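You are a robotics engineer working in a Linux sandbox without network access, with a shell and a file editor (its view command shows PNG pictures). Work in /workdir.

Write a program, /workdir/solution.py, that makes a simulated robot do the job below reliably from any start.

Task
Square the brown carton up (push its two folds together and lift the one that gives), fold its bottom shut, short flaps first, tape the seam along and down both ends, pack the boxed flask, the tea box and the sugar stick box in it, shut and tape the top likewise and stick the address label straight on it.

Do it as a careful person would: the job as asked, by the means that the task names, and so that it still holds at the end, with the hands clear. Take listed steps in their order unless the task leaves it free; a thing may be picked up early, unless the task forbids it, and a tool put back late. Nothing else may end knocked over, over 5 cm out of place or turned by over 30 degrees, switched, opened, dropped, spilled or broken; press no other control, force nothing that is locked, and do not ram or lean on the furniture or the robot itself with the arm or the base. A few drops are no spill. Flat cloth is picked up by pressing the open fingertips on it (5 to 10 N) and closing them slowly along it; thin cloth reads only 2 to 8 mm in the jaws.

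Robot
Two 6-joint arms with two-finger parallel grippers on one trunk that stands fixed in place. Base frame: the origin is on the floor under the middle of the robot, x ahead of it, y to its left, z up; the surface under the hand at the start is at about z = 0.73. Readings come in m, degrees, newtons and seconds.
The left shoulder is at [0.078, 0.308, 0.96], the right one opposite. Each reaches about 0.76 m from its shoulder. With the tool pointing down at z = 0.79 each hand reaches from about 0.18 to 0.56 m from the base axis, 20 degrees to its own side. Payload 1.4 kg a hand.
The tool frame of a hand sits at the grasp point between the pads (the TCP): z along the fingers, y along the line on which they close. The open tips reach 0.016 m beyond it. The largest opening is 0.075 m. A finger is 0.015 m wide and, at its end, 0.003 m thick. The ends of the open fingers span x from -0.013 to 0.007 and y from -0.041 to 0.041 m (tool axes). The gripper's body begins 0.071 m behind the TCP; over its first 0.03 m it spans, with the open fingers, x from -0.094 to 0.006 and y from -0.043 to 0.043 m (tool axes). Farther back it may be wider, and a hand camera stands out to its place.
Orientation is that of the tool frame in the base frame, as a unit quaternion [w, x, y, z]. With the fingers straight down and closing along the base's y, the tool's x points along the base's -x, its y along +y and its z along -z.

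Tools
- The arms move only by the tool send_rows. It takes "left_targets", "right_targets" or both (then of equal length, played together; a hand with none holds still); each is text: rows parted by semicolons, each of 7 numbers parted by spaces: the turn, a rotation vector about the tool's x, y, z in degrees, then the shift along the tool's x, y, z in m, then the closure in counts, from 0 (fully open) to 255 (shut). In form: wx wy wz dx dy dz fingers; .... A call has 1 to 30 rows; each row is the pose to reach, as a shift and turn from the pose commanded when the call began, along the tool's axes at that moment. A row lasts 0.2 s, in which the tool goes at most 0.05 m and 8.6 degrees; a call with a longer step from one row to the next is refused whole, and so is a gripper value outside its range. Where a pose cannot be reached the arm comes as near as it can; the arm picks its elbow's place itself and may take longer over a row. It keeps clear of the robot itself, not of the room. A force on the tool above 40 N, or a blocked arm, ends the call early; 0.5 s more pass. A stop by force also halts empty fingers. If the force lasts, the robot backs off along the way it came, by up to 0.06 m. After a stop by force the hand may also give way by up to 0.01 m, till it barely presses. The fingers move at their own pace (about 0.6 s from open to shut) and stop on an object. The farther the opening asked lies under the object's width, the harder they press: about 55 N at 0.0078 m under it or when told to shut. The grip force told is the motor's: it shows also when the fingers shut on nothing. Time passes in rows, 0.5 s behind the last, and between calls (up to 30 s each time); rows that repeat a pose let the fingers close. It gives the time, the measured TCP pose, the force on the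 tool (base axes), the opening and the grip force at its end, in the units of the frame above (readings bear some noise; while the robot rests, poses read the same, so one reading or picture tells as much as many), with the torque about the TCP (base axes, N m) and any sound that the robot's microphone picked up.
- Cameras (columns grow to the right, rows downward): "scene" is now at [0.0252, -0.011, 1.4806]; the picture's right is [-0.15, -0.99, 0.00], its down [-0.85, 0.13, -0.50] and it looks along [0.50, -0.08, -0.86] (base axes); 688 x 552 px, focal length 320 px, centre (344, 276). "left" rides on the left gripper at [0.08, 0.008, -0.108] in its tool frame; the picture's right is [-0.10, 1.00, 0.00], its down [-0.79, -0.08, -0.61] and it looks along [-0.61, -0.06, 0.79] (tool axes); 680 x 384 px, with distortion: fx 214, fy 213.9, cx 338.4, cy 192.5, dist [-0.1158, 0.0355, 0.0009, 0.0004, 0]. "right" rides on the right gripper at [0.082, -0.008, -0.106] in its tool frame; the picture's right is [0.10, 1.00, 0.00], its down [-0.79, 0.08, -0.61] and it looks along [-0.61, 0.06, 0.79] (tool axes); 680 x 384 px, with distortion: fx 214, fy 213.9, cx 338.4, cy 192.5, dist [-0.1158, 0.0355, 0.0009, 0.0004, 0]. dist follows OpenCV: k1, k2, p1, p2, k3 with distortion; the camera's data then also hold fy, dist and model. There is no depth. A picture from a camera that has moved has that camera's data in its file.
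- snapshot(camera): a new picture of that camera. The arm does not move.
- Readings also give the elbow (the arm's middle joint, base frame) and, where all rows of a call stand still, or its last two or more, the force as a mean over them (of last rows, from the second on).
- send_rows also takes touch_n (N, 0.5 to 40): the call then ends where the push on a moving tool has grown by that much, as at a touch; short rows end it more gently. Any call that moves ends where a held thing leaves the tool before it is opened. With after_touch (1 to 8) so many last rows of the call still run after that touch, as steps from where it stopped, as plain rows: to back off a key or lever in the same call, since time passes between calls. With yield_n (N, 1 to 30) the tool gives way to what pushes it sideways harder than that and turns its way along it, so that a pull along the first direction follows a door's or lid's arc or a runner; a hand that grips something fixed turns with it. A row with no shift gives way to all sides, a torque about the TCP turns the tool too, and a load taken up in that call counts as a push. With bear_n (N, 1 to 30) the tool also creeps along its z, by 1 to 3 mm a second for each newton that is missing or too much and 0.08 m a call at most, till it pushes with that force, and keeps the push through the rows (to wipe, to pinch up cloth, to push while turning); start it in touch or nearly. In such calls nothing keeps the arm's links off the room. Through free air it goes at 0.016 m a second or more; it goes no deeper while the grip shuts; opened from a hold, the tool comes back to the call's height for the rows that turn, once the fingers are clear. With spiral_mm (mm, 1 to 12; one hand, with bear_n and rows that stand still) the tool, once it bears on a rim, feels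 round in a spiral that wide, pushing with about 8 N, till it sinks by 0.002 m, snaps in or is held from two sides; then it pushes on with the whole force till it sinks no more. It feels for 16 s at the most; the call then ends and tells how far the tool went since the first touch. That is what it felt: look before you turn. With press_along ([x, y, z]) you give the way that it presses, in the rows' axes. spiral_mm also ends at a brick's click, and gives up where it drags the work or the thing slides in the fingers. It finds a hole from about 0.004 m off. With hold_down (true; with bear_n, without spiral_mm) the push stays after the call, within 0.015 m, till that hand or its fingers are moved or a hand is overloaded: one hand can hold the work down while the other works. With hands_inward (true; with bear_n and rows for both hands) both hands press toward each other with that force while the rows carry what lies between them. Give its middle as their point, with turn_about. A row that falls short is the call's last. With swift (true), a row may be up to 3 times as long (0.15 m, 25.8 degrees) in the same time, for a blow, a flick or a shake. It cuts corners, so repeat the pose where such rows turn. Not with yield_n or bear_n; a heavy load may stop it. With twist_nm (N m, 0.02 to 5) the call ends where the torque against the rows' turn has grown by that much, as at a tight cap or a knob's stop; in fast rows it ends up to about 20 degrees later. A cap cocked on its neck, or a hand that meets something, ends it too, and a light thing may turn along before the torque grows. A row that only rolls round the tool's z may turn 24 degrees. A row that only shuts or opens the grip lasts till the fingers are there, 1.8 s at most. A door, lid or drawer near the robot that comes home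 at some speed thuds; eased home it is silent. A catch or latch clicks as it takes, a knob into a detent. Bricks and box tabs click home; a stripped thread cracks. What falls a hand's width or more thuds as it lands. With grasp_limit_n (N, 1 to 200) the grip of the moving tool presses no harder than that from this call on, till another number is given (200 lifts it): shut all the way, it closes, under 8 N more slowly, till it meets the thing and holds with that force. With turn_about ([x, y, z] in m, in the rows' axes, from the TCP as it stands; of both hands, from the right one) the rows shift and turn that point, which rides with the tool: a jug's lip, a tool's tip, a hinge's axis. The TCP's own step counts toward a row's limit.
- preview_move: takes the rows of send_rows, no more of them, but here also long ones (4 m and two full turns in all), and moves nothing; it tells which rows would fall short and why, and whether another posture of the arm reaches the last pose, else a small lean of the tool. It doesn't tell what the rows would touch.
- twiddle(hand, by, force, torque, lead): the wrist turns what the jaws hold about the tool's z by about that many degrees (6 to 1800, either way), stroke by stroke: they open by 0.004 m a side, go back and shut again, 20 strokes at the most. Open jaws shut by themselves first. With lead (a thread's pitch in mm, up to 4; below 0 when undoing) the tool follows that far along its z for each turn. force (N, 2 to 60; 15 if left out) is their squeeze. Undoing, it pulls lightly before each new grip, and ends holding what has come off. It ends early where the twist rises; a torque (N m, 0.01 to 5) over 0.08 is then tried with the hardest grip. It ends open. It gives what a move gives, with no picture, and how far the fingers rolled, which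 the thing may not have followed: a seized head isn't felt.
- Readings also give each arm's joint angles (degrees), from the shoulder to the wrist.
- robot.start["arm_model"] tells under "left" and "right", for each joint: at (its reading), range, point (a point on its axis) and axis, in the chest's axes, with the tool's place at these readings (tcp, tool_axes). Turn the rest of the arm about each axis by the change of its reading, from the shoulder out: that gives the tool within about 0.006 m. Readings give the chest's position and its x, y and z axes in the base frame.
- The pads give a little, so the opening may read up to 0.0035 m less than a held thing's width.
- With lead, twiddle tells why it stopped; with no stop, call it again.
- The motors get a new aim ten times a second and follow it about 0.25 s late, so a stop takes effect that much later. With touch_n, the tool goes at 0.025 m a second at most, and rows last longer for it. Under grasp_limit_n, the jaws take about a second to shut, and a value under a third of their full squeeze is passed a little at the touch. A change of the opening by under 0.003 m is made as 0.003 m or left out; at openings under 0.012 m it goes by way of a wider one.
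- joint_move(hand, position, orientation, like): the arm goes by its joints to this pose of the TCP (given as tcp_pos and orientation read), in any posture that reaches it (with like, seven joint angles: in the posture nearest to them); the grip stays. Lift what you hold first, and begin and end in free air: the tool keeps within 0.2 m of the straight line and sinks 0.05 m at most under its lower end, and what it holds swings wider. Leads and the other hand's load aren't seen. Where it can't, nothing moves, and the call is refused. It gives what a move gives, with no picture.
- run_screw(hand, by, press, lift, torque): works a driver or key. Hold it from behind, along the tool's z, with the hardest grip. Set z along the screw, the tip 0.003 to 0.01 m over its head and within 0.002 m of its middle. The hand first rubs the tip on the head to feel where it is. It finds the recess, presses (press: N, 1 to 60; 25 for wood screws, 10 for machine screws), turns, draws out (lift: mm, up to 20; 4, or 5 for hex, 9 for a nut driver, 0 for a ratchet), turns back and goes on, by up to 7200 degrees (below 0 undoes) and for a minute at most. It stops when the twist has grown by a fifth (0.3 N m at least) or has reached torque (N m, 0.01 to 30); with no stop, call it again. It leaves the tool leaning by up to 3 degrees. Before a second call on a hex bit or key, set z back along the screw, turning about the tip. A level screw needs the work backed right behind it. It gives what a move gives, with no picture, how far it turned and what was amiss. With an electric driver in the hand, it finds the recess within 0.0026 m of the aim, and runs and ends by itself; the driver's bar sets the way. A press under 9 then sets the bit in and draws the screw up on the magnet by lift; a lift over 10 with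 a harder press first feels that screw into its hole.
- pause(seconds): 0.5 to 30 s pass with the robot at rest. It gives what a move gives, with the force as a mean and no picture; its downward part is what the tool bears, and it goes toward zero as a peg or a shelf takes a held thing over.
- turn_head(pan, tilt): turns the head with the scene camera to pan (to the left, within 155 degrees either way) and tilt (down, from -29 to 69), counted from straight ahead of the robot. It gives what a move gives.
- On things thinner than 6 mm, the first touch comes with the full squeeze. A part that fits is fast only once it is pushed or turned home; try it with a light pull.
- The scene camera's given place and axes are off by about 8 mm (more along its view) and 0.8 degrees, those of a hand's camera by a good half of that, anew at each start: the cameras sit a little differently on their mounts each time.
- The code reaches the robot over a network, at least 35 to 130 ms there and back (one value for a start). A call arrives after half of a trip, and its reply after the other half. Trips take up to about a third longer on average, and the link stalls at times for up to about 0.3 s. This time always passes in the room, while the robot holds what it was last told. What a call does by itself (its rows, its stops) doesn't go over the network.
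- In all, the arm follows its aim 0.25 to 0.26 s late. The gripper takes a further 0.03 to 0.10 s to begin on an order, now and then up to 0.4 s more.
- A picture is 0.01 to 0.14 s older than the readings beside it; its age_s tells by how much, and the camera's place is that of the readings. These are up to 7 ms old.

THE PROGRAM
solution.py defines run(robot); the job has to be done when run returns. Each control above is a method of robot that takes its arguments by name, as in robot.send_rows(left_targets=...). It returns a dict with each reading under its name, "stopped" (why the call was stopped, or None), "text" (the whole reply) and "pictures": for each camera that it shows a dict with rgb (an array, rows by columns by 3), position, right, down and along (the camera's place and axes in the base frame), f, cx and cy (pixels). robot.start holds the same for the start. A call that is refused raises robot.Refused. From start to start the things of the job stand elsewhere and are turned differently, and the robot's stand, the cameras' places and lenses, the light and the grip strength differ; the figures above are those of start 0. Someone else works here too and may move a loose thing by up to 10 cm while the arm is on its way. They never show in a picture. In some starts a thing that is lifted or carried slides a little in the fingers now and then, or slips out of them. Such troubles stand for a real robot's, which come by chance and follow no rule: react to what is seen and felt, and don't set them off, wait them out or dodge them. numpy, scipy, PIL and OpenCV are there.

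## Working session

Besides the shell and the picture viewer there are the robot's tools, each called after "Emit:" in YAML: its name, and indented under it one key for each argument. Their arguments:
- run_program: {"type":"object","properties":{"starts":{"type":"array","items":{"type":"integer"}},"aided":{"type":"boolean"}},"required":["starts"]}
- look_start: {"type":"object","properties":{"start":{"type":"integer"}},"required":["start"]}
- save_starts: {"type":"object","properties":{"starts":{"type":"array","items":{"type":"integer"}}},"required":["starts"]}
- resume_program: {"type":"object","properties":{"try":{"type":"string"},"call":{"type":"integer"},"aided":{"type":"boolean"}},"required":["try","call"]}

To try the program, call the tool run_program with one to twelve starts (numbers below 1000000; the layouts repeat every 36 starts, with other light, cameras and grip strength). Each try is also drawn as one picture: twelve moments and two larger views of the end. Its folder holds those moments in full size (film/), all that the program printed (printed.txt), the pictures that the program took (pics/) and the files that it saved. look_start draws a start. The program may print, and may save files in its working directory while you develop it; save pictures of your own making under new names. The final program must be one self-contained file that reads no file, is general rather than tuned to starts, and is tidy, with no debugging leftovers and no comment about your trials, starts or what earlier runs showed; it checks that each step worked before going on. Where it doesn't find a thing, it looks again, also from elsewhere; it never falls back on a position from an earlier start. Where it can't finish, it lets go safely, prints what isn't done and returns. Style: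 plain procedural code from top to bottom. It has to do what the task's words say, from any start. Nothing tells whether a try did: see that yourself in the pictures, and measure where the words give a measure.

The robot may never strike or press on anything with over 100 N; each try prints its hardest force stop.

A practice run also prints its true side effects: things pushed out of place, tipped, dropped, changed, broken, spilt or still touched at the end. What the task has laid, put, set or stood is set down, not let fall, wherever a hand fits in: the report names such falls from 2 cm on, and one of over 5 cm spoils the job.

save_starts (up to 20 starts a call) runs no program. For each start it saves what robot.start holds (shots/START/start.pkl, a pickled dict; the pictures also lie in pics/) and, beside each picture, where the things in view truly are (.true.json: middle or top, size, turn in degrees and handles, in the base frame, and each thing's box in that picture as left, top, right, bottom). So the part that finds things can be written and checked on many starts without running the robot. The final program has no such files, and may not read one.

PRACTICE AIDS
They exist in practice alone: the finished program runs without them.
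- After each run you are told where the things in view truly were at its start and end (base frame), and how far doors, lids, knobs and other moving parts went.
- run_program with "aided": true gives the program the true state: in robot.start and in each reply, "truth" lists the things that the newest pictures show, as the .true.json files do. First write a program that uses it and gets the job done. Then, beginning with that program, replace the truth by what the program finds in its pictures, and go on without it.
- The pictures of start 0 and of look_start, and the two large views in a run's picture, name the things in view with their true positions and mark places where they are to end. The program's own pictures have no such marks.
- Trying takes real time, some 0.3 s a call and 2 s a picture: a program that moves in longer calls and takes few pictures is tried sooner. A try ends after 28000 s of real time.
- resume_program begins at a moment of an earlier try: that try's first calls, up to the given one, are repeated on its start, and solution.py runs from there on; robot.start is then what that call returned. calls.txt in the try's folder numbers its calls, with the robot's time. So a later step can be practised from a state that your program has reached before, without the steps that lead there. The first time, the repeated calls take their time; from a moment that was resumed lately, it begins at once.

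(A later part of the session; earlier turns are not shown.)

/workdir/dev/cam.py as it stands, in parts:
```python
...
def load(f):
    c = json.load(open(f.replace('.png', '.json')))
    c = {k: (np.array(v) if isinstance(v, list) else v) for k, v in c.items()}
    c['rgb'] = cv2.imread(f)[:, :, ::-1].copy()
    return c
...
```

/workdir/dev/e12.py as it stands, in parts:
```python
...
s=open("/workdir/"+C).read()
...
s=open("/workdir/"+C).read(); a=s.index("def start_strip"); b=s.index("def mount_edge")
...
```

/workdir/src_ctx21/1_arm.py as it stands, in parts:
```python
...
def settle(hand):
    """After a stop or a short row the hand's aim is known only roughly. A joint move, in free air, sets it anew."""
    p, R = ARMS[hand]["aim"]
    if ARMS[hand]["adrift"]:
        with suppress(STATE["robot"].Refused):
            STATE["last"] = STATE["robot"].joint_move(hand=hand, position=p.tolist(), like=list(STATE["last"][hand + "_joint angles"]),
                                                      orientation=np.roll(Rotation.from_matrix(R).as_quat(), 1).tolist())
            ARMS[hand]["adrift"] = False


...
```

Emit:
run_program:
  starts: [108,109,110,111,112,113,114,115,116,117,118,119]

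```text
start 108: the program ran to its end; ended at 890 s after 486 calls; force stops 0; side effects: none; picture: runs/124_start108/film.png
truly, at the start (base frame, m): boxed flask middle [0.328, 0.045, 0.757], turned -90.0 degrees; brown carton inside top [0.408, -0.221, 0.818], turned -90.0 degrees; tea box middle [0.43, 0.172, 0.751], turned 1.0 degrees; sugar stick box middle [0.448, -0.028, 0.747], turned 0.0 degrees; address label middle [0.563, 0.06, 0.805], turned -90.0 degrees; brown carton left bottom flap middle [0.363, -0.186, 0.739], turned to 0.0 degrees (shut 90.0, open 0.0); brown carton front bottom flap middle [0.359, -0.221, 0.732], turned to 0.0 degrees (shut 90.0, open 0.0); brown carton left wall middle [0.453, -0.186, 0.739], turned to 2.0 degrees (shut 90.0, open 0.0); brown carton back bottom flap middle [0.361, -0.391, 0.742], turned to 0.0 degrees (shut 90.0, open 0.0); brown carton left top flap middle [0.543, -0.185, 0.739], turned to 0.0 degrees (shut 90.0, open 0.0); brown carton front top flap middle [0.547, -0.22, 0.732], turned to 0.0 degrees (shut 90.0, open 0.0); brown carton back wall middle [0.454, -0.391, 0.742], turned to 178.0 degrees (shut 90.0, open 0.0); brown carton back top flap middle [0.548, -0.39, 0.742], turned to 0.0 degrees (shut 90.0, open 0.0); label feeder middle [0.589, 0.06, 0.767], turned -90.0 degrees
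truly, at the end (base frame, m): brown carton middle [0.414, -0.283, 0.782], turned 153.0 degrees; sugar stick box middle [0.484, -0.282, 0.755], turned -27.0 degrees; address label middle [0.472, -0.168, 0.835], turned -117.0 degrees; red tape gun middle [0.492, -0.65, 0.759], turned 9.0 degrees; brown carton front top flap middle [0.433, -0.245, 0.833], turned to 90.2 degrees (shut 90.0, open 0.0)
truly, parts that move: brown carton left bottom flap turns from 90 (shut) to 0 (open) degrees: 0 at the start, 0 to 126.1 on the way, 89.8 at the end; brown carton front bottom flap turns from 90 (shut) to 0 (open) degrees: 0 at the start, -0.8 to 90.3 on the way, 90 at the end; brown carton left wall turns from 90 (shut) to 0 (open) degrees: 2 at the start, 2 to 101.8 on the way, 90.7 at the end; brown carton back bottom flap turns from 90 (shut) to 0 (open) degrees: 0 at the start, -7.2 to 90.3 on the way, 90 at the end; brown carton left top flap turns from 90 (shut) to 0 (open) degrees: 0 at the start, -3.4 to 111.5 on the way, 90 at the end; brown carton front top flap turns from 90 (shut) to 0 (open) degrees: 0 at the start, -3.5 to 90.3 on the way, 90.2 at the end; brown carton back wall turns from 90 (shut) to 0 (open) degrees: 178 at the start, 78.2 to 178 on the way, 89.3 at the end; brown carton back top flap turns from 90 (shut) to 0 (open) degrees: 0 at the start, -1.4 to 90.3 on the way, 90.2 at the end
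The carton is packed, taped and labelled.

start 109: the program ran to its end; ended at 945 s after 496 calls; force stops 0; side effects: none; picture: runs/124_start109/film.png
truly, at the start (base frame, m): brown carton middle [0.52, -0.123, 0.732], turned -110.0 degrees; boxed flask middle [0.322, 0.136, 0.757], turned -105.0 degrees; brown carton inside top [0.478, -0.108, 0.818], turned -110.0 degrees; tea box middle [0.488, 0.178, 0.751], turned 106.0 degrees; sugar stick box middle [0.444, 0.075, 0.747], turned 2.0 degrees; address label middle [0.582, 0.186, 0.805], turned -95.0 degrees; brown carton front bottom flap middle [0.432, -0.091, 0.732], turned to 0.0 degrees (shut 90.0, open 0.0); brown carton left bottom flap middle [0.448, -0.06, 0.739], turned to 0.0 degrees (shut 90.0, open 0.0); brown carton back bottom flap middle [0.374, -0.251, 0.742], turned to 0.0 degrees (shut 90.0, open 0.0); brown carton right bottom flap middle [0.366, -0.285, 0.735], turned to -0.0 degrees (shut 90.0, open 0.0); brown carton left wall middle [0.532, -0.09, 0.739], turned to 2.0 degrees (shut 90.0, open 0.0); brown carton back wall middle [0.462, -0.283, 0.742], turned to 178.0 degrees (shut 90.0, open 0.0); brown carton left top flap middle [0.617, -0.121, 0.739], turned to 0.0 degrees (shut 90.0, open 0.0); brown carton back top flap middle [0.551, -0.315, 0.742], turned to 0.0 degrees (shut 90.0, open 0.0)
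truly, at the end (base frame, m): brown carton middle [0.462, -0.23, 0.782], turned 153.0 degrees; brown carton inside top [0.501, -0.152, 0.738], turned 153.0 degrees; sugar stick box middle [0.522, -0.224, 0.755], turned -25.0 degrees; address label middle [0.52, -0.112, 0.835], turned -118.0 degrees
truly, parts that move: brown carton front bottom flap turns from 90 (shut) to 0 (open) degrees: 0 at the start, -3 to 90.3 on the way, 90 at the end; brown carton left bottom flap turns from 90 (shut) to 0 (open) degrees: 0 at the start, 0 to 154.2 on the way, 89.7 at the end; brown carton back bottom flap turns from 90 (shut) to 0 (open) degrees: 0 at the start, -6.7 to 90.3 on the way, 90 at the end; brown carton right bottom flap turns from 90 (shut) to 0 (open) degrees: -0 at the start, -1.1 to 134.9 on the way, 89.7 at the end; brown carton left wall turns from 90 (shut) to 0 (open) degrees: 2 at the start, 2 to 102.7 on the way, 88.9 at the end; brown carton back wall turns from 90 (shut) to 0 (open) degrees: 178 at the start, 77.3 to 178 on the way, 91.1 at the end; brown carton left top flap turns from 90 (shut) to 0 (open) degrees: 0 at the start, -3.4 to 115.2 on the way, 90 at the end; brown carton back top flap turns from 90 (shut) to 0 (open) degrees: 0 at the start, -1.7 to 90.3 on the way, 90.2 at the end
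The carton is packed, taped and labelled.

start 110: the program ran to its end; ended at 1026 s after 562 calls; force stops 0; side effects: none; picture: runs/124_start110/film.png
truly, at the start (base frame, m): boxed flask middle [0.399, 0.099, 0.757], turned 90.0 degrees; brown carton inside top [0.493, -0.215, 0.818], turned -90.0 degrees; tea box middle [0.518, 0.171, 0.751], turned 33.0 degrees; sugar stick box middle [0.548, -0.028, 0.747], turned 0.0 degrees; address label middle [0.663, 0.06, 0.805], turned -90.0 degrees; brown carton left bottom flap middle [0.448, -0.18, 0.739], turned to 0.0 degrees (shut 90.0, open 0.0); brown carton front bottom flap middle [0.444, -0.215, 0.732], turned to 0.0 degrees (shut 90.0, open 0.0); brown carton left wall middle [0.538, -0.18, 0.739], turned to 2.0 degrees (shut 90.0, open 0.0); brown carton back bottom flap middle [0.444, -0.385, 0.742], turned to 0.0 degrees (shut 90.0, open 0.0); brown carton back wall middle [0.538, -0.385, 0.742], turned to 178.0 degrees (shut 90.0, open 0.0); brown carton left top flap middle [0.628, -0.18, 0.739], turned to 0.0 degrees (shut 90.0, open 0.0); brown carton front top flap middle [0.632, -0.215, 0.732], turned to 0.0 degrees (shut 90.0, open 0.0); brown carton back top flap middle [0.632, -0.385, 0.742], turned to 0.0 degrees (shut 90.0, open 0.0)
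truly, at the end (base frame, m): brown carton middle [0.431, -0.262, 0.782], turned 155.0 degrees; boxed flask middle [0.507, -0.138, 0.764], turned 154.0 degrees; sugar stick box middle [0.495, -0.256, 0.755], turned -25.0 degrees; address label middle [0.486, -0.143, 0.835], turned -116.0 degrees
truly, parts that move: brown carton left bottom flap turns from 90 (shut) to 0 (open) degrees: 0 at the start, -0.4 to 115 on the way, 89.8 at the end; brown carton front bottom flap turns from 90 (shut) to 0 (open) degrees: 0 at the start, 0 to 90.3 on the way, 90 at the end; brown carton left wall turns from 90 (shut) to 0 (open) degrees: 2 at the start, 2 to 104.7 on the way, 87.7 at the end; brown carton back bottom flap turns from 90 (shut) to 0 (open) degrees: 0 at the start, -8.1 to 90.3 on the way, 90 at the end; brown carton back wall turns from 90 (shut) to 0 (open) degrees: 178 at the start, 75.3 to 178 on the way, 92.3 at the end; brown carton left top flap turns from 90 (shut) to 0 (open) degrees: 0 at the start, -3 to 115.1 on the way, 89.9 at the end; brown carton front top flap turns from 90 (shut) to 0 (open) degrees: 0 at the start, -2 to 90.3 on the way, 90.2 at the end; brown carton back top flap turns from 90 (shut) to 0 (open) degrees: 0 at the start, -1.9 to 90.3 on the way, 90.2 at the end
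The carton is packed, taped and labelled.

start 111: the program ran to its end; ended at 872 s after 471 calls; force stops 0; side effects: none; picture: runs/124_start111/film.png
truly, at the start (base frame, m): brown carton middle [0.428, -0.198, 0.732], turned -96.0 degrees; boxed flask middle [0.322, 0.074, 0.757], turned -85.0 degrees; brown carton inside top [0.384, -0.193, 0.818], turned -96.0 degrees; tea box middle [0.37, 0.254, 0.751], turned 131.0 degrees; sugar stick box middle [0.48, 0.046, 0.747], turned 77.0 degrees; address label middle [0.587, 0.097, 0.805], turned -98.0 degrees; brown carton left bottom flap middle [0.342, -0.153, 0.739], turned to 0.0 degrees (shut 90.0, open 0.0); brown carton front bottom flap middle [0.335, -0.187, 0.732], turned to 0.0 degrees (shut 90.0, open 0.0); brown carton left wall middle [0.432, -0.163, 0.739], turned to 2.0 degrees (shut 90.0, open 0.0); brown carton back bottom flap middle [0.316, -0.356, 0.742], turned to 0.0 degrees (shut 90.0, open 0.0); brown carton back wall middle [0.409, -0.367, 0.742], turned to 178.0 degrees (shut 90.0, open 0.0); brown carton left top flap middle [0.521, -0.173, 0.739], turned to 0.0 degrees (shut 90.0, open 0.0); brown carton back top flap middle [0.503, -0.377, 0.742], turned to 0.0 degrees (shut 90.0, open 0.0)
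truly, at the end (base frame, m): brown carton middle [0.439, -0.25, 0.782], turned 147.0 degrees; brown carton inside top [0.486, -0.177, 0.738], turned 147.0 degrees; sugar stick box middle [0.502, -0.251, 0.755], turned 147.0 degrees; address label middle [0.511, -0.141, 0.835], turned -123.0 degrees; red tape gun middle [0.495, -0.596, 0.759], turned -2.0 degrees
truly, parts that move: brown carton left bottom flap turns from 90 (shut) to 0 (open) degrees: 0 at the start, 0 to 121.9 on the way, 89.8 at the end; brown carton front bottom flap turns from 90 (shut) to 0 (open) degrees: 0 at the start, -0.2 to 90.3 on the way, 90 at the end; brown carton left wall turns from 90 (shut) to 0 (open) degrees: 2 at the start, 2 to 105.1 on the way, 89.6 at the end; brown carton back bottom flap turns from 90 (shut) to 0 (open) degrees: 0 at the start, -7.8 to 90.3 on the way, 90 at the end; brown carton back wall turns from 90 (shut) to 0 (open) degrees: 178 at the start, 74.9 to 178 on the way, 90.4 at the end; brown carton left top flap turns from 90 (shut) to 0 (open) degrees: 0 at the start, -3 to 115.2 on the way, 89.9 at the end; brown carton back top flap turns from 90 (shut) to 0 (open) degrees: 0 at the start, -2.2 to 90.3 on the way, 90.2 at the end; brown carton front top flap turns from 90 (shut) to 0 (open) degrees: 0 at the start, -2.1 to 90.3 on the way, 90.2 at the end
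The carton is packed, taped and labelled.

start 112: the program ran to its end; ended at 920 s after 525 calls; force stops 0; side effects: none; picture: runs/124_start112/film.png
truly, at the start (base frame, m): boxed flask middle [0.274, 0.046, 0.757], turned -90.0 degrees; brown carton inside top [0.403, -0.241, 0.818], turned -108.0 degrees; tea box middle [0.39, 0.109, 0.751], turned 17.0 degrees; sugar stick box middle [0.439, -0.071, 0.747], turned -12.0 degrees; address label middle [0.536, 0.096, 0.805], turned -121.0 degrees; brown carton front bottom flap middle [0.356, -0.226, 0.732], turned to 0.0 degrees (shut 90.0, open 0.0); brown carton back bottom flap middle [0.302, -0.387, 0.742], turned to 0.0 degrees (shut 90.0, open 0.0); brown carton left bottom flap middle [0.371, -0.193, 0.739], turned to 0.0 degrees (shut 90.0, open 0.0); brown carton right bottom flap middle [0.295, -0.421, 0.735], turned to -0.0 degrees (shut 90.0, open 0.0); brown carton back wall middle [0.391, -0.416, 0.742], turned to 178.0 degrees (shut 90.0, open 0.0); brown carton left wall middle [0.456, -0.222, 0.739], turned to 2.0 degrees (shut 90.0, open 0.0); brown carton front top flap middle [0.534, -0.285, 0.732], turned to 0.0 degrees (shut 90.0, open 0.0); brown carton left top flap middle [0.541, -0.25, 0.739], turned to 0.0 degrees (shut 90.0, open 0.0); brown carton back top flap middle [0.48, -0.446, 0.742], turned to 0.0 degrees (shut 90.0, open 0.0)
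truly, at the end (base frame, m): brown carton middle [0.455, -0.214, 0.782], turned 152.0 degrees; brown carton inside top [0.496, -0.138, 0.738], turned 152.0 degrees; sugar stick box middle [0.521, -0.211, 0.755], turned -27.0 degrees; address label middle [0.515, -0.1, 0.835], turned -118.0 degrees
truly, parts that move: brown carton front bottom flap turns from 90 (shut) to 0 (open) degrees: 0 at the start, -1.5 to 90.3 on the way, 90 at the end; brown carton back bottom flap turns from 90 (shut) to 0 (open) degrees: 0 at the start, -8.9 to 90.3 on the way, 90 at the end; brown carton left bottom flap turns from 90 (shut) to 0 (open) degrees: 0 at the start, -0.6 to 148.6 on the way, 89.8 at the end; brown carton right bottom flap turns from 90 (shut) to 0 (open) degrees: -0 at the start, -1.6 to 127.7 on the way, 89.7 at the end; brown carton back wall turns from 90 (shut) to 0 (open) degrees: 178 at the start, 78.8 to 178 on the way, 92.3 at the end; brown carton left wall turns from 90 (shut) to 0 (open) degrees: 2 at the start, 2 to 101.2 on the way, 87.7 at the end; brown carton front top flap turns from 90 (shut) to 0 (open) degrees: 0 at the start, -0.8 to 90.3 on the way, 90.2 at the end; brown carton left top flap turns from 90 (shut) to 0 (open) degrees: 0 at the start, -4.1 to 115 on the way, 89.9 at the end
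The carton is packed, taped and labelled.

start 113: the program ran to its end; ended at 933 s after 506 calls; force stops 0; side effects: none; picture: runs/124_start113/film.png
truly, at the start (base frame, m): brown carton middle [0.471, -0.166, 0.732], turned -96.0 degrees; boxed flask middle [0.371, 0.077, 0.757], turned -84.0 degrees; brown carton inside top [0.427, -0.161, 0.818], turned -96.0 degrees; tea box middle [0.565, 0.171, 0.751], turned -99.0 degrees; sugar stick box middle [0.512, 0.023, 0.747], turned -8.0 degrees; address label middle [0.649, 0.028, 0.805], turned -103.0 degrees; brown carton front bottom flap middle [0.378, -0.156, 0.732], turned to 0.0 degrees (shut 90.0, open 0.0); brown carton left bottom flap middle [0.386, -0.121, 0.739], turned to 0.0 degrees (shut 90.0, open 0.0); brown carton back bottom flap middle [0.361, -0.325, 0.742], turned to 0.0 degrees (shut 90.0, open 0.0); brown carton left wall middle [0.475, -0.131, 0.739], turned to 2.0 degrees (shut 90.0, open 0.0); brown carton back wall middle [0.454, -0.335, 0.742], turned to 178.0 degrees (shut 90.0, open 0.0); brown carton front top flap middle [0.565, -0.175, 0.732], turned to 0.0 degrees (shut 90.0, open 0.0); brown carton left top flap middle [0.564, -0.14, 0.739], turned to 0.0 degrees (shut 90.0, open 0.0); brown carton back top flap middle [0.547, -0.344, 0.742], turned to 0.0 degrees (shut 90.0, open 0.0)
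truly, at the end (base frame, m): brown carton middle [0.426, -0.245, 0.782], turned 155.0 degrees; brown carton inside top [0.462, -0.166, 0.738], turned 155.0 degrees; sugar stick box middle [0.481, -0.238, 0.755], turned -25.0 degrees; address label middle [0.48, -0.126, 0.835], turned -115.0 degrees
truly, parts that move: brown carton front bottom flap turns from 90 (shut) to 0 (open) degrees: 0 at the start, 0 to 90.3 on the way, 90 at the end; brown carton left bottom flap turns from 90 (shut) to 0 (open) degrees: 0 at the start, 0 to 126.1 on the way, 89.7 at the end; brown carton back bottom flap turns from 90 (shut) to 0 (open) degrees: 0 at the start, -8.3 to 90.3 on the way, 90 at the end; brown carton left wall turns from 90 (shut) to 0 (open) degrees: 2 at the start, 2 to 109.6 on the way, 87.7 at the end; brown carton back wall turns from 90 (shut) to 0 (open) degrees: 178 at the start, 70.4 to 178 on the way, 92.3 at the end; brown carton front top flap turns from 90 (shut) to 0 (open) degrees: 0 at the start, -2.2 to 90.3 on the way, 90.2 at the end; brown carton left top flap turns from 90 (shut) to 0 (open) degrees: 0 at the start, -3 to 115.2 on the way, 90 at the end; brown carton back top flap turns from 90 (shut) to 0 (open) degrees: 0 at the start, -1.4 to 90.3 on the way, 90.3 at the end
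The carton is packed, taped and labelled.

start 114: the program ran to its end; ended at 919 s after 484 calls; force stops 0; side effects: none; picture: runs/124_start114/film.png
truly, at the start (base frame, m): brown carton middle [0.516, -0.155, 0.732], turned -93.0 degrees; boxed flask middle [0.447, 0.199, 0.757], turned -94.0 degrees; brown carton inside top [0.472, -0.153, 0.818], turned -93.0 degrees; tea box middle [0.618, 0.25, 0.751], turned -66.0 degrees; sugar stick box middle [0.577, 0.067, 0.747], turned -2.0 degrees; address label middle [0.692, 0.1, 0.805], turned -84.0 degrees; brown carton left bottom flap middle [0.428, -0.116, 0.739], turned to 0.0 degrees (shut 90.0, open 0.0); brown carton front bottom flap middle [0.422, -0.15, 0.732], turned to 0.0 degrees (shut 90.0, open 0.0); brown carton back bottom flap middle [0.414, -0.32, 0.742], turned to 0.0 degrees (shut 90.0, open 0.0); brown carton left wall middle [0.518, -0.12, 0.739], turned to 2.0 degrees (shut 90.0, open 0.0); brown carton back wall middle [0.507, -0.325, 0.742], turned to 178.0 degrees (shut 90.0, open 0.0); brown carton left top flap middle [0.608, -0.125, 0.739], turned to 0.0 degrees (shut 90.0, open 0.0); brown carton back top flap middle [0.601, -0.33, 0.742], turned to 0.0 degrees (shut 90.0, open 0.0)
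truly, at the end (base frame, m): brown carton middle [0.439, -0.243, 0.782], turned 147.0 degrees; brown carton inside top [0.486, -0.17, 0.738], turned 147.0 degrees; sugar stick box middle [0.5, -0.244, 0.755], turned -33.0 degrees; address label middle [0.506, -0.127, 0.835], turned -123.0 degrees
truly, parts that move: brown carton left bottom flap turns from 90 (shut) to 0 (open) degrees: 0 at the start, -0.1 to 113.2 on the way, 89.8 at the end; brown carton front bottom flap turns from 90 (shut) to 0 (open) degrees: 0 at the start, -5.9 to 90.3 on the way, 90 at the end; brown carton back bottom flap turns from 90 (shut) to 0 (open) degrees: 0 at the start, -6.9 to 90.3 on the way, 90 at the end; brown carton left wall turns from 90 (shut) to 0 (open) degrees: 2 at the start, 2 to 104.5 on the way, 87.7 at the end; brown carton back wall turns from 90 (shut) to 0 (open) degrees: 178 at the start, 75.5 to 178 on the way, 92.3 at the end; brown carton left top flap turns from 90 (shut) to 0 (open) degrees: 0 at the start, -3.9 to 115.1 on the way, 90 at the end; brown carton back top flap turns from 90 (shut) to 0 (open) degrees: 0 at the start, -2 to 90.3 on the way, 90.2 at the end; brown carton front top flap turns from 90 (shut) to 0 (open) degrees: 0 at the start, -3.2 to 90.3 on the way, 90.2 at the end
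The carton is packed, taped and labelled.

start 115: the program ran to its end; ended at 879 s after 473 calls; force stops 0; side effects: none; picture: runs/124_start115/film.png
truly, at the start (base frame, m): brown carton middle [0.433, -0.155, 0.732], turned -85.0 degrees; boxed flask middle [0.375, 0.236, 0.757], turned 98.0 degrees; brown carton inside top [0.388, -0.159, 0.818], turned -85.0 degrees; tea box middle [0.51, 0.205, 0.751], turned 96.0 degrees; sugar stick box middle [0.418, 0.051, 0.747], turned 24.0 degrees; address label middle [0.653, 0.177, 0.805], turned -79.0 degrees; brown carton left bottom flap middle [0.34, -0.128, 0.739], turned to 0.0 degrees (shut 90.0, open 0.0); brown carton front bottom flap middle [0.339, -0.163, 0.732], turned to 0.0 degrees (shut 90.0, open 0.0); brown carton left wall middle [0.429, -0.12, 0.739], turned to 2.0 degrees (shut 90.0, open 0.0); brown carton back bottom flap middle [0.354, -0.332, 0.742], turned to 0.0 degrees (shut 90.0, open 0.0); brown carton left top flap middle [0.519, -0.111, 0.739], turned to 0.0 degrees (shut 90.0, open 0.0); brown carton front top flap middle [0.526, -0.146, 0.732], turned to 0.0 degrees (shut 90.0, open 0.0); brown carton back wall middle [0.448, -0.324, 0.742], turned to 178.0 degrees (shut 90.0, open 0.0); brown carton back top flap middle [0.541, -0.315, 0.742], turned to 0.0 degrees (shut 90.0, open 0.0)
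truly, at the end (base frame, m): brown carton middle [0.428, -0.201, 0.782], turned 147.0 degrees; brown carton inside top [0.476, -0.129, 0.738], turned 147.0 degrees; sugar stick box middle [0.492, -0.203, 0.755], turned -26.0 degrees; address label middle [0.497, -0.099, 0.835], turned -124.0 degrees
truly, parts that move: brown carton left bottom flap turns from 90 (shut) to 0 (open) degrees: 0 at the start, -0.4 to 127.5 on the way, 89.7 at the end; brown carton front bottom flap turns from 90 (shut) to 0 (open) degrees: 0 at the start, -0.8 to 90.3 on the way, 90 at the end; brown carton left wall turns from 90 (shut) to 0 (open) degrees: 2 at the start, 2 to 105 on the way, 87.7 at the end; brown carton back bottom flap turns from 90 (shut) to 0 (open) degrees: 0 at the start, -3 to 90.3 on the way, 90 at the end; brown carton left top flap turns from 90 (shut) to 0 (open) degrees: 0 at the start, -4.7 to 114.9 on the way, 90 at the end; brown carton front top flap turns from 90 (shut) to 0 (open) degrees: 0 at the start, -3.3 to 90.3 on the way, 90.2 at the end; brown carton back wall turns from 90 (shut) to 0 (open) degrees: 178 at the start, 75 to 178 on the way, 92.3 at the end; brown carton back top flap turns from 90 (shut) to 0 (open) degrees: 0 at the start, -1.3 to 90.3 on the way, 90.2 at the end
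The carton is packed, taped and labelled.

start 116: the program ran to its end; ended at 859 s after 465 calls; force stops 0; side effects: none; picture: runs/124_start116/film.png
truly, at the start (base frame, m): boxed flask middle [0.422, 0.148, 0.757], turned -92.0 degrees; brown carton inside top [0.445, -0.114, 0.818], turned -80.0 degrees; tea box middle [0.525, 0.305, 0.751], turned 108.0 degrees; sugar stick box middle [0.528, 0.119, 0.747], turned -13.0 degrees; address label middle [0.652, 0.206, 0.805], turned -85.0 degrees; brown carton left bottom flap middle [0.395, -0.087, 0.739], turned to 0.0 degrees (shut 90.0, open 0.0); brown carton front bottom flap middle [0.397, -0.122, 0.732], turned to 0.0 degrees (shut 90.0, open 0.0); brown carton left wall middle [0.483, -0.072, 0.739], turned to 2.0 degrees (shut 90.0, open 0.0); brown carton back bottom flap middle [0.425, -0.29, 0.742], turned to 0.0 degrees (shut 90.0, open 0.0); brown carton back wall middle [0.517, -0.274, 0.742], turned to 178.0 degrees (shut 90.0, open 0.0); brown carton left top flap middle [0.572, -0.057, 0.739], turned to 0.0 degrees (shut 90.0, open 0.0); brown carton back top flap middle [0.61, -0.259, 0.742], turned to 0.0 degrees (shut 90.0, open 0.0)
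truly, at the end (base frame, m): brown carton middle [0.433, -0.241, 0.782], turned 146.0 degrees; brown carton inside top [0.482, -0.169, 0.738], turned 146.0 degrees; sugar stick box middle [0.496, -0.24, 0.755], turned -36.0 degrees; address label middle [0.505, -0.132, 0.835], turned -125.0 degrees
truly, parts that move: brown carton left bottom flap turns from 90 (shut) to 0 (open) degrees: 0 at the start, -0.1 to 114.9 on the way, 89.8 at the end; brown carton front bottom flap turns from 90 (shut) to 0 (open) degrees: 0 at the start, -0.2 to 90.3 on the way, 90 at the end; brown carton left wall turns from 90 (shut) to 0 (open) degrees: 2 at the start, 2 to 105.2 on the way, 87.7 at the end; brown carton back bottom flap turns from 90 (shut) to 0 (open) degrees: 0 at the start, -9 to 90.3 on the way, 90 at the end; brown carton back wall turns from 90 (shut) to 0 (open) degrees: 178 at the start, 74.8 to 178 on the way, 92.3 at the end; brown carton left top flap turns from 90 (shut) to 0 (open) degrees: 0 at the start, -4.1 to 115.1 on the way, 90 at the end; brown carton back top flap turns from 90 (shut) to 0 (open) degrees: 0 at the start, -1.3 to 90.3 on the way, 90.2 at the end; brown carton front top flap turns from 90 (shut) to 0 (open) degrees: 0 at the start, -4.3 to 90.3 on the way, 90.2 at the end
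The carton is packed, taped and labelled.

start 117: the program ran to its end; ended at 912 s after 502 calls; force stops 0; side effects: none; picture: runs/124_start117/film.png
truly, at the start (base frame, m): boxed flask middle [0.378, 0.195, 0.757], turned -90.0 degrees; brown carton inside top [0.487, -0.056, 0.818], turned -95.0 degrees; tea box middle [0.504, 0.3, 0.751], turned 173.0 degrees; sugar stick box middle [0.498, 0.122, 0.747], turned 0.0 degrees; address label middle [0.613, 0.21, 0.805], turned -90.0 degrees; brown carton back bottom flap middle [0.422, -0.22, 0.742], turned to 0.0 degrees (shut 90.0, open 0.0); brown carton front bottom flap middle [0.438, -0.051, 0.732], turned to 0.0 degrees (shut 90.0, open 0.0); brown carton left bottom flap middle [0.445, -0.016, 0.739], turned to 0.0 degrees (shut 90.0, open 0.0); brown carton back wall middle [0.515, -0.229, 0.742], turned to 178.0 degrees (shut 90.0, open 0.0); brown carton left wall middle [0.535, -0.025, 0.739], turned to 2.0 degrees (shut 90.0, open 0.0); brown carton back top flap middle [0.609, -0.238, 0.742], turned to 0.0 degrees (shut 90.0, open 0.0); brown carton left top flap middle [0.624, -0.033, 0.739], turned to 0.0 degrees (shut 90.0, open 0.0)
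truly, at the end (base frame, m): brown carton middle [0.433, -0.243, 0.782], turned 146.0 degrees; brown carton inside top [0.482, -0.171, 0.738], turned 146.0 degrees; sugar stick box middle [0.499, -0.246, 0.755], turned -34.0 degrees; address label middle [0.506, -0.136, 0.835], turned -125.0 degrees
truly, parts that move: brown carton back bottom flap turns from 90 (shut) to 0 (open) degrees: 0 at the start, -7.6 to 90.3 on the way, 90 at the end; brown carton front bottom flap turns from 90 (shut) to 0 (open) degrees: 0 at the start, -5 to 90.3 on the way, 90 at the end; brown carton left bottom flap turns from 90 (shut) to 0 (open) degrees: 0 at the start, -0.3 to 114.5 on the way, 89.7 at the end; brown carton back wall turns from 90 (shut) to 0 (open) degrees: 178 at the start, 71.8 to 178 on the way, 90.2 at the end; brown carton left wall turns from 90 (shut) to 0 (open) degrees: 2 at the start, 2 to 108.2 on the way, 89.8 at the end; brown carton back top flap turns from 90 (shut) to 0 (open) degrees: 0 at the start, -2.1 to 90.3 on the way, 90.2 at the end; brown carton left top flap turns from 90 (shut) to 0 (open) degrees: 0 at the start, -4.8 to 115.2 on the way, 90 at the end; brown carton front top flap turns from 90 (shut) to 0 (open) degrees: 0 at the start, -2.5 to 90.3 on the way, 90.2 at the end
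The carton is packed, taped and labelled.

start 118: the program ran to its end; ended at 972 s after 513 calls; force stops 0; side effects: none; picture: runs/124_start118/film.png
truly, at the start (base frame, m): brown carton middle [0.296, -0.214, 0.732], turned -83.0 degrees; boxed flask middle [0.263, 0.082, 0.757], turned -78.0 degrees; brown carton inside top [0.252, -0.219, 0.818], turned -83.0 degrees; tea box middle [0.392, 0.043, 0.751], turned -12.0 degrees; sugar stick box middle [0.541, -0.094, 0.747], turned 30.0 degrees; address label middle [0.539, 0.059, 0.805], turned -86.0 degrees; brown carton back wall middle [0.316, -0.382, 0.742], turned to 178.0 degrees (shut 90.0, open 0.0); brown carton left wall middle [0.292, -0.179, 0.739], turned to 2.0 degrees (shut 90.0, open 0.0); brown carton front top flap middle [0.389, -0.203, 0.732], turned to 0.0 degrees (shut 90.0, open 0.0); brown carton back top flap middle [0.409, -0.372, 0.742], turned to 0.0 degrees (shut 90.0, open 0.0); brown carton left top flap middle [0.381, -0.168, 0.739], turned to 0.0 degrees (shut 90.0, open 0.0); brown carton front bottom flap middle [0.203, -0.225, 0.732], turned to 0.0 degrees (shut 90.0, open 0.0); brown carton back bottom flap middle [0.223, -0.393, 0.742], turned to 0.0 degrees (shut 90.0, open 0.0); brown carton left bottom flap middle [0.203, -0.189, 0.739], turned to 0.0 degrees (shut 90.0, open 0.0); label feeder middle [0.565, 0.061, 0.767], turned -86.0 degrees; leaflet middle [0.742, -0.34, 0.863], turned -88.0 degrees
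truly, at the end (base frame, m): brown carton middle [0.431, -0.282, 0.782], turned 154.0 degrees; sugar stick box middle [0.493, -0.272, 0.755], turned -21.0 degrees; address label middle [0.49, -0.16, 0.835], turned -116.0 degrees; red tape gun middle [0.501, -0.675, 0.759], turned -6.0 degrees; brown carton front top flap middle [0.45, -0.243, 0.833], turned to 90.2 degrees (shut 90.0, open 0.0)
truly, parts that move: brown carton back wall turns from 90 (shut) to 0 (open) degrees: 178 at the start, 68.5 to 178 on the way, 92.3 at the end; brown carton left wall turns from 90 (shut) to 0 (open) degrees: 2 at the start, 2 to 111.5 on the way, 87.7 at the end; brown carton front top flap turns from 90 (shut) to 0 (open) degrees: 0 at the start, -2.1 to 90.3 on the way, 90.2 at the end; brown carton back top flap turns from 90 (shut) to 0 (open) degrees: 0 at the start, -1.9 to 90.3 on the way, 90.2 at the end; brown carton left top flap turns from 90 (shut) to 0 (open) degrees: 0 at the start, -3.7 to 115.1 on the way, 90 at the end; brown carton front bottom flap turns from 90 (shut) to 0 (open) degrees: 0 at the start, -1.5 to 90.3 on the way, 90 at the end; brown carton back bottom flap turns from 90 (shut) to 0 (open) degrees: 0 at the start, -5.5 to 90.3 on the way, 90 at the end; brown carton left bottom flap turns from 90 (shut) to 0 (open) degrees: 0 at the start, -0.1 to 115.1 on the way, 89.7 at the end
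Trying to square the carton: the tea was moved.
The carton is packed, taped and labelled.

start 119: the program ran to its end; ended at 927 s after 498 calls; force stops 0; side effects: none; picture: runs/124_start119/film.png
truly, at the start (base frame, m): boxed flask middle [0.258, 0.119, 0.757], turned -94.0 degrees; brown carton inside top [0.381, -0.093, 0.818], turned -95.0 degrees; tea box middle [0.413, 0.252, 0.751], turned -170.0 degrees; sugar stick box middle [0.381, 0.102, 0.747], turned -4.0 degrees; address label middle [0.55, 0.119, 0.805], turned -78.0 degrees; brown carton front bottom flap middle [0.332, -0.088, 0.732], turned to 0.0 degrees (shut 90.0, open 0.0); brown carton left bottom flap middle [0.339, -0.054, 0.739], turned to 0.0 degrees (shut 90.0, open 0.0); brown carton back bottom flap middle [0.316, -0.258, 0.742], turned to 0.0 degrees (shut 90.0, open 0.0); brown carton left wall middle [0.428, -0.062, 0.739], turned to 2.0 degrees (shut 90.0, open 0.0); brown carton back wall middle [0.409, -0.266, 0.742], turned to 178.0 degrees (shut 90.0, open 0.0); brown carton left top flap middle [0.518, -0.071, 0.739], turned to 0.0 degrees (shut 90.0, open 0.0); brown carton front top flap middle [0.518, -0.106, 0.732], turned to 0.0 degrees (shut 90.0, open 0.0); brown carton back top flap middle [0.503, -0.275, 0.742], turned to 0.0 degrees (shut 90.0, open 0.0); label feeder middle [0.575, 0.124, 0.767], turned -78.0 degrees
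truly, at the end (base frame, m): brown carton middle [0.371, -0.248, 0.782], turned 149.0 degrees; brown carton inside top [0.416, -0.174, 0.738], turned 149.0 degrees; sugar stick box middle [0.444, -0.252, 0.755], turned -33.0 degrees; address label middle [0.433, -0.132, 0.835], turned -121.0 degrees; red tape gun middle [0.526, -0.564, 0.759], turned 10.0 degrees; brown carton front top flap middle [0.393, -0.211, 0.833], turned to 90.2 degrees (shut 90.0, open 0.0)
truly, parts that move: brown carton front bottom flap turns from 90 (shut) to 0 (open) degrees: 0 at the start, -1.7 to 90.3 on the way, 90 at the end; brown carton left bottom flap turns from 90 (shut) to 0 (open) degrees: 0 at the start, 0 to 128 on the way, 89.7 at the end; brown carton back bottom flap turns from 90 (shut) to 0 (open) degrees: 0 at the start, -7.8 to 90.3 on the way, 90 at the end; brown carton left wall turns from 90 (shut) to 0 (open) degrees: 2 at the start, 2 to 107.6 on the way, 90.5 at the end; brown carton back wall turns from 90 (shut) to 0 (open) degrees: 178 at the start, 72.4 to 178 on the way, 89.5 at the end; brown carton left top flap turns from 90 (shut) to 0 (open) degrees: 0 at the start, -3.7 to 115.1 on the way, 90 at the end; brown carton front top flap turns from 90 (shut) to 0 (open) degrees: 0 at the start, -3.2 to 90.3 on the way, 90.2 at the end; brown carton back top flap turns from 90 (shut) to 0 (open) degrees: 0 at the start, -1.2 to 90.3 on the way, 90.2 at the end
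The carton is packed, taped and labelled.
```

```bash
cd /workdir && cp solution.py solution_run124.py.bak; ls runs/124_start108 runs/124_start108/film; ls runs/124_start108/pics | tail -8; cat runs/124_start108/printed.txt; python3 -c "
from PIL import Image
import glob
for f in sorted(glob.glob('runs/124_start108/film/*'))+['runs/124_start108/film.png']: print(f, Image.open(f).size)"
```

```text
runs/124_start108:
calls.txt
film
film.png
pics
printed.txt
solution.py

runs/124_start108/film:
00_0s.png
01_216s.png
02_382s.png
03_488s.png
04_564s.png
05_586s.png
06_679s.png
07_744s.png
08_806s.png
09_830s.png
10_875s.png
11_890s.png
487_scene.json
487_scene.png
488_scene.json
488_scene.png
513_scene.json
513_scene.png
514_scene.json
514_scene.png
The carton is packed, taped and labelled.
runs/124_start108/film/00_0s.png (640, 400)
runs/124_start108/film/01_216s.png (640, 400)
runs/124_start108/film/02_382s.png (640, 400)
runs/124_start108/film/03_488s.png (640, 400)
runs/124_start108/film/04_564s.png (640, 400)
runs/124_start108/film/05_586s.png (640, 400)
runs/124_start108/film/06_679s.png (640, 400)
runs/124_start108/film/07_744s.png (640, 400)
runs/124_start108/film/08_806s.png (640, 400)
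runs/124_start108/film/09_830s.png (640, 400)
runs/124_start108/film/10_875s.png (640, 400)
runs/124_start108/film/11_890s.png (640, 400)
runs/124_start108/film.png (1280, 1000)
```

View /workdir/runs/124_start108/film.png

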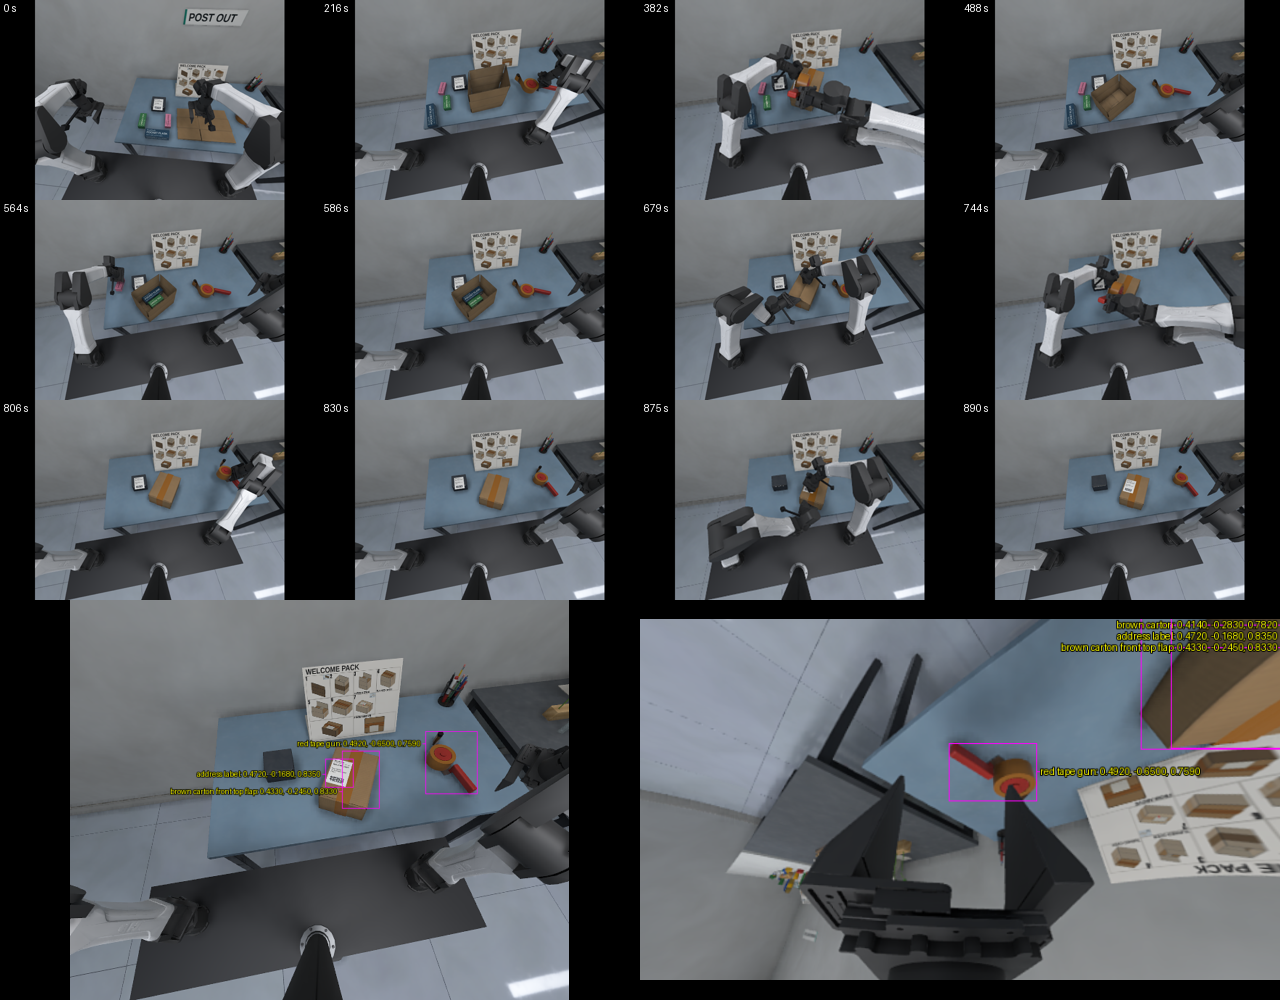

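```bash
cd /workdir && ls runs/124_start108/pics | grep png | tr '\n' ' '; echo; head -c 600 runs/124_start108/calls.txt; echo; cat runs/124_start108/pics/514_scene.json; cat > dev/ends.py <<'EOF'
#!/usr/bin/env python3
"""ends.py RUN -> v/ends.png: zoomed last scene picture of each try"""
import sys, glob, json, numpy as np, cv2
run = sys.argv[1]
tiles = []
for d in sorted(glob.glob(f"/workdir/runs/{run}_start*"), key=lambda s: int(s.split("start")[1])):
    f = sorted(glob.glob(d + "/pics/*_scene.png"))[-1]
    j = json.load(open(f[:-4] + ".json"))
    im = cv2.imread(f)
    p = np.array([0.44, -0.24, 0.80]) - j["position"]
    u = j["cx"] + j["f"] * (p @ j["right"]) / (p @ j["along"]); v = j["cy"] + j["f"] * (p @ j["down"]) / (p @ j["along"])
    c = cv2.getRectSubPix(im, (150, 150), (float(u), float(v)))
    c = cv2.resize(c, None, fx=3, fy=3, interpolation=cv2.INTER_CUBIC)
    cv2.putText(c, d.split("start")[1], (5, 25), 0, 0.8, (0, 255, 255), 2)
    tiles.append(c)
while len(tiles) % 4: tiles.append(np.zeros_like(tiles[0]))
cv2.imwrite("/workdir/v/ends.png", np.vstack([np.hstack(tiles[i:i + 4]) for i in range(0, len(tiles), 4)]))
EOF
python3 dev/ends.py 124
```

```text
000_left.png 000_right.png 000_scene.png 005_scene.png 006_scene.png 007_scene.png 009_left.png 012_left.png 014_left.png 017_left.png 019_left.png 022_scene.png 024_right.png 027_right.png 029_right.png 031_right.png 034_right.png 036_scene.png 037_scene.png 040_left.png 046_scene.png 048_scene.png 055_left.png 058_scene.png 066_scene.png 068_scene.png 075_scene.png 077_scene.png 084_scene.png 088_scene.png 096_scene.png 100_scene.png 114_scene.png 115_scene.png 116_scene.png 117_scene.png 119_scene.png 127_scene.png 128_scene.png 129_scene.png 130_scene.png 132_right.png 137_scene.png 139_scene.png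 145_scene.png 146_scene.png 149_scene.png 159_scene.png 162_scene.png 175_scene.png 183_scene.png 189_scene.png 194_scene.png 196_right.png 201_scene.png 203_scene.png 248_scene.png 255_scene.png 256_scene.png 258_right.png 260_scene.png 261_scene.png 262_scene.png 265_scene.png 267_scene.png 276_scene.png 277_scene.png 278_scene.png 279_scene.png 281_scene.png 288_scene.png 289_scene.png 290_scene.png 292_left.png 297_scene.png 298_scene.png 300_scene.png 309_scene.png 310_scene.png 312_left.png 317_scene.png 318_scene.png 320_scene.png 329_scene.png 330_scene.png 332_left.png 337_scene.png 338_scene.png 340_scene.png 349_scene.png 350_scene.png 351_scene.png 352_scene.png 355_scene.png 364_scene.png 367_scene.png 379_scene.png 386_scene.png 392_scene.png 397_scene.png 399_right.png 404_scene.png 406_scene.png 449_scene.png 456_scene.png 457_scene.png 459_right.png 461_scene.png 463_right.png 468_scene.png 470_scene.png 476_scene.png 477_scene.png 478_scene.png 479_scene.png 481_scene.png 487_scene.png 488_scene.png 513_scene.png 514_scene.png 
1 2.0 s send_rows
2 5.0 s send_rows
3 6.2 s turn_head
4 6.3 s snapshot
5 6.5 s snapshot
6 7.7 s snapshot
7 11.3 s send_rows
8 11.4 s snapshot
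9 13.0 s send_rows
10 13.1 s snapshot
11 15.5 s send_rows
12 15.6 s snapshot
13 20.5 s send_rows
14 20.6 s snapshot
15 24.6 s send_rows
16 24.6 s snapshot
17 29.0 s send_rows
18 29.1 s snapshot
19 32.5 s send_rows
20 32.5 s snapshot
21 34.1 s send_rows
22 34.2 s snapshot
23 36.0 s send_rows
24 36.1 s snapshot
25 37.7 s send_rows
26 37.8 s snapshot
27 40.6 s send_rows
28 40.7 s snapshot
29 45.5 s send_rows
30 45.5 s snapshot
31 46.4 s snapshot
32 55.3 s s
{"position": [0.0222, -0.012, 1.478], "right": [-0.1732, -0.9849, 0.0], "down": [-0.8697, 0.1529, -0.4694], "along": [0.4623, -0.0813, -0.883], "f": 291.4, "cx": 344.0, "cy": 276.0, "age_s": 0.036}
```

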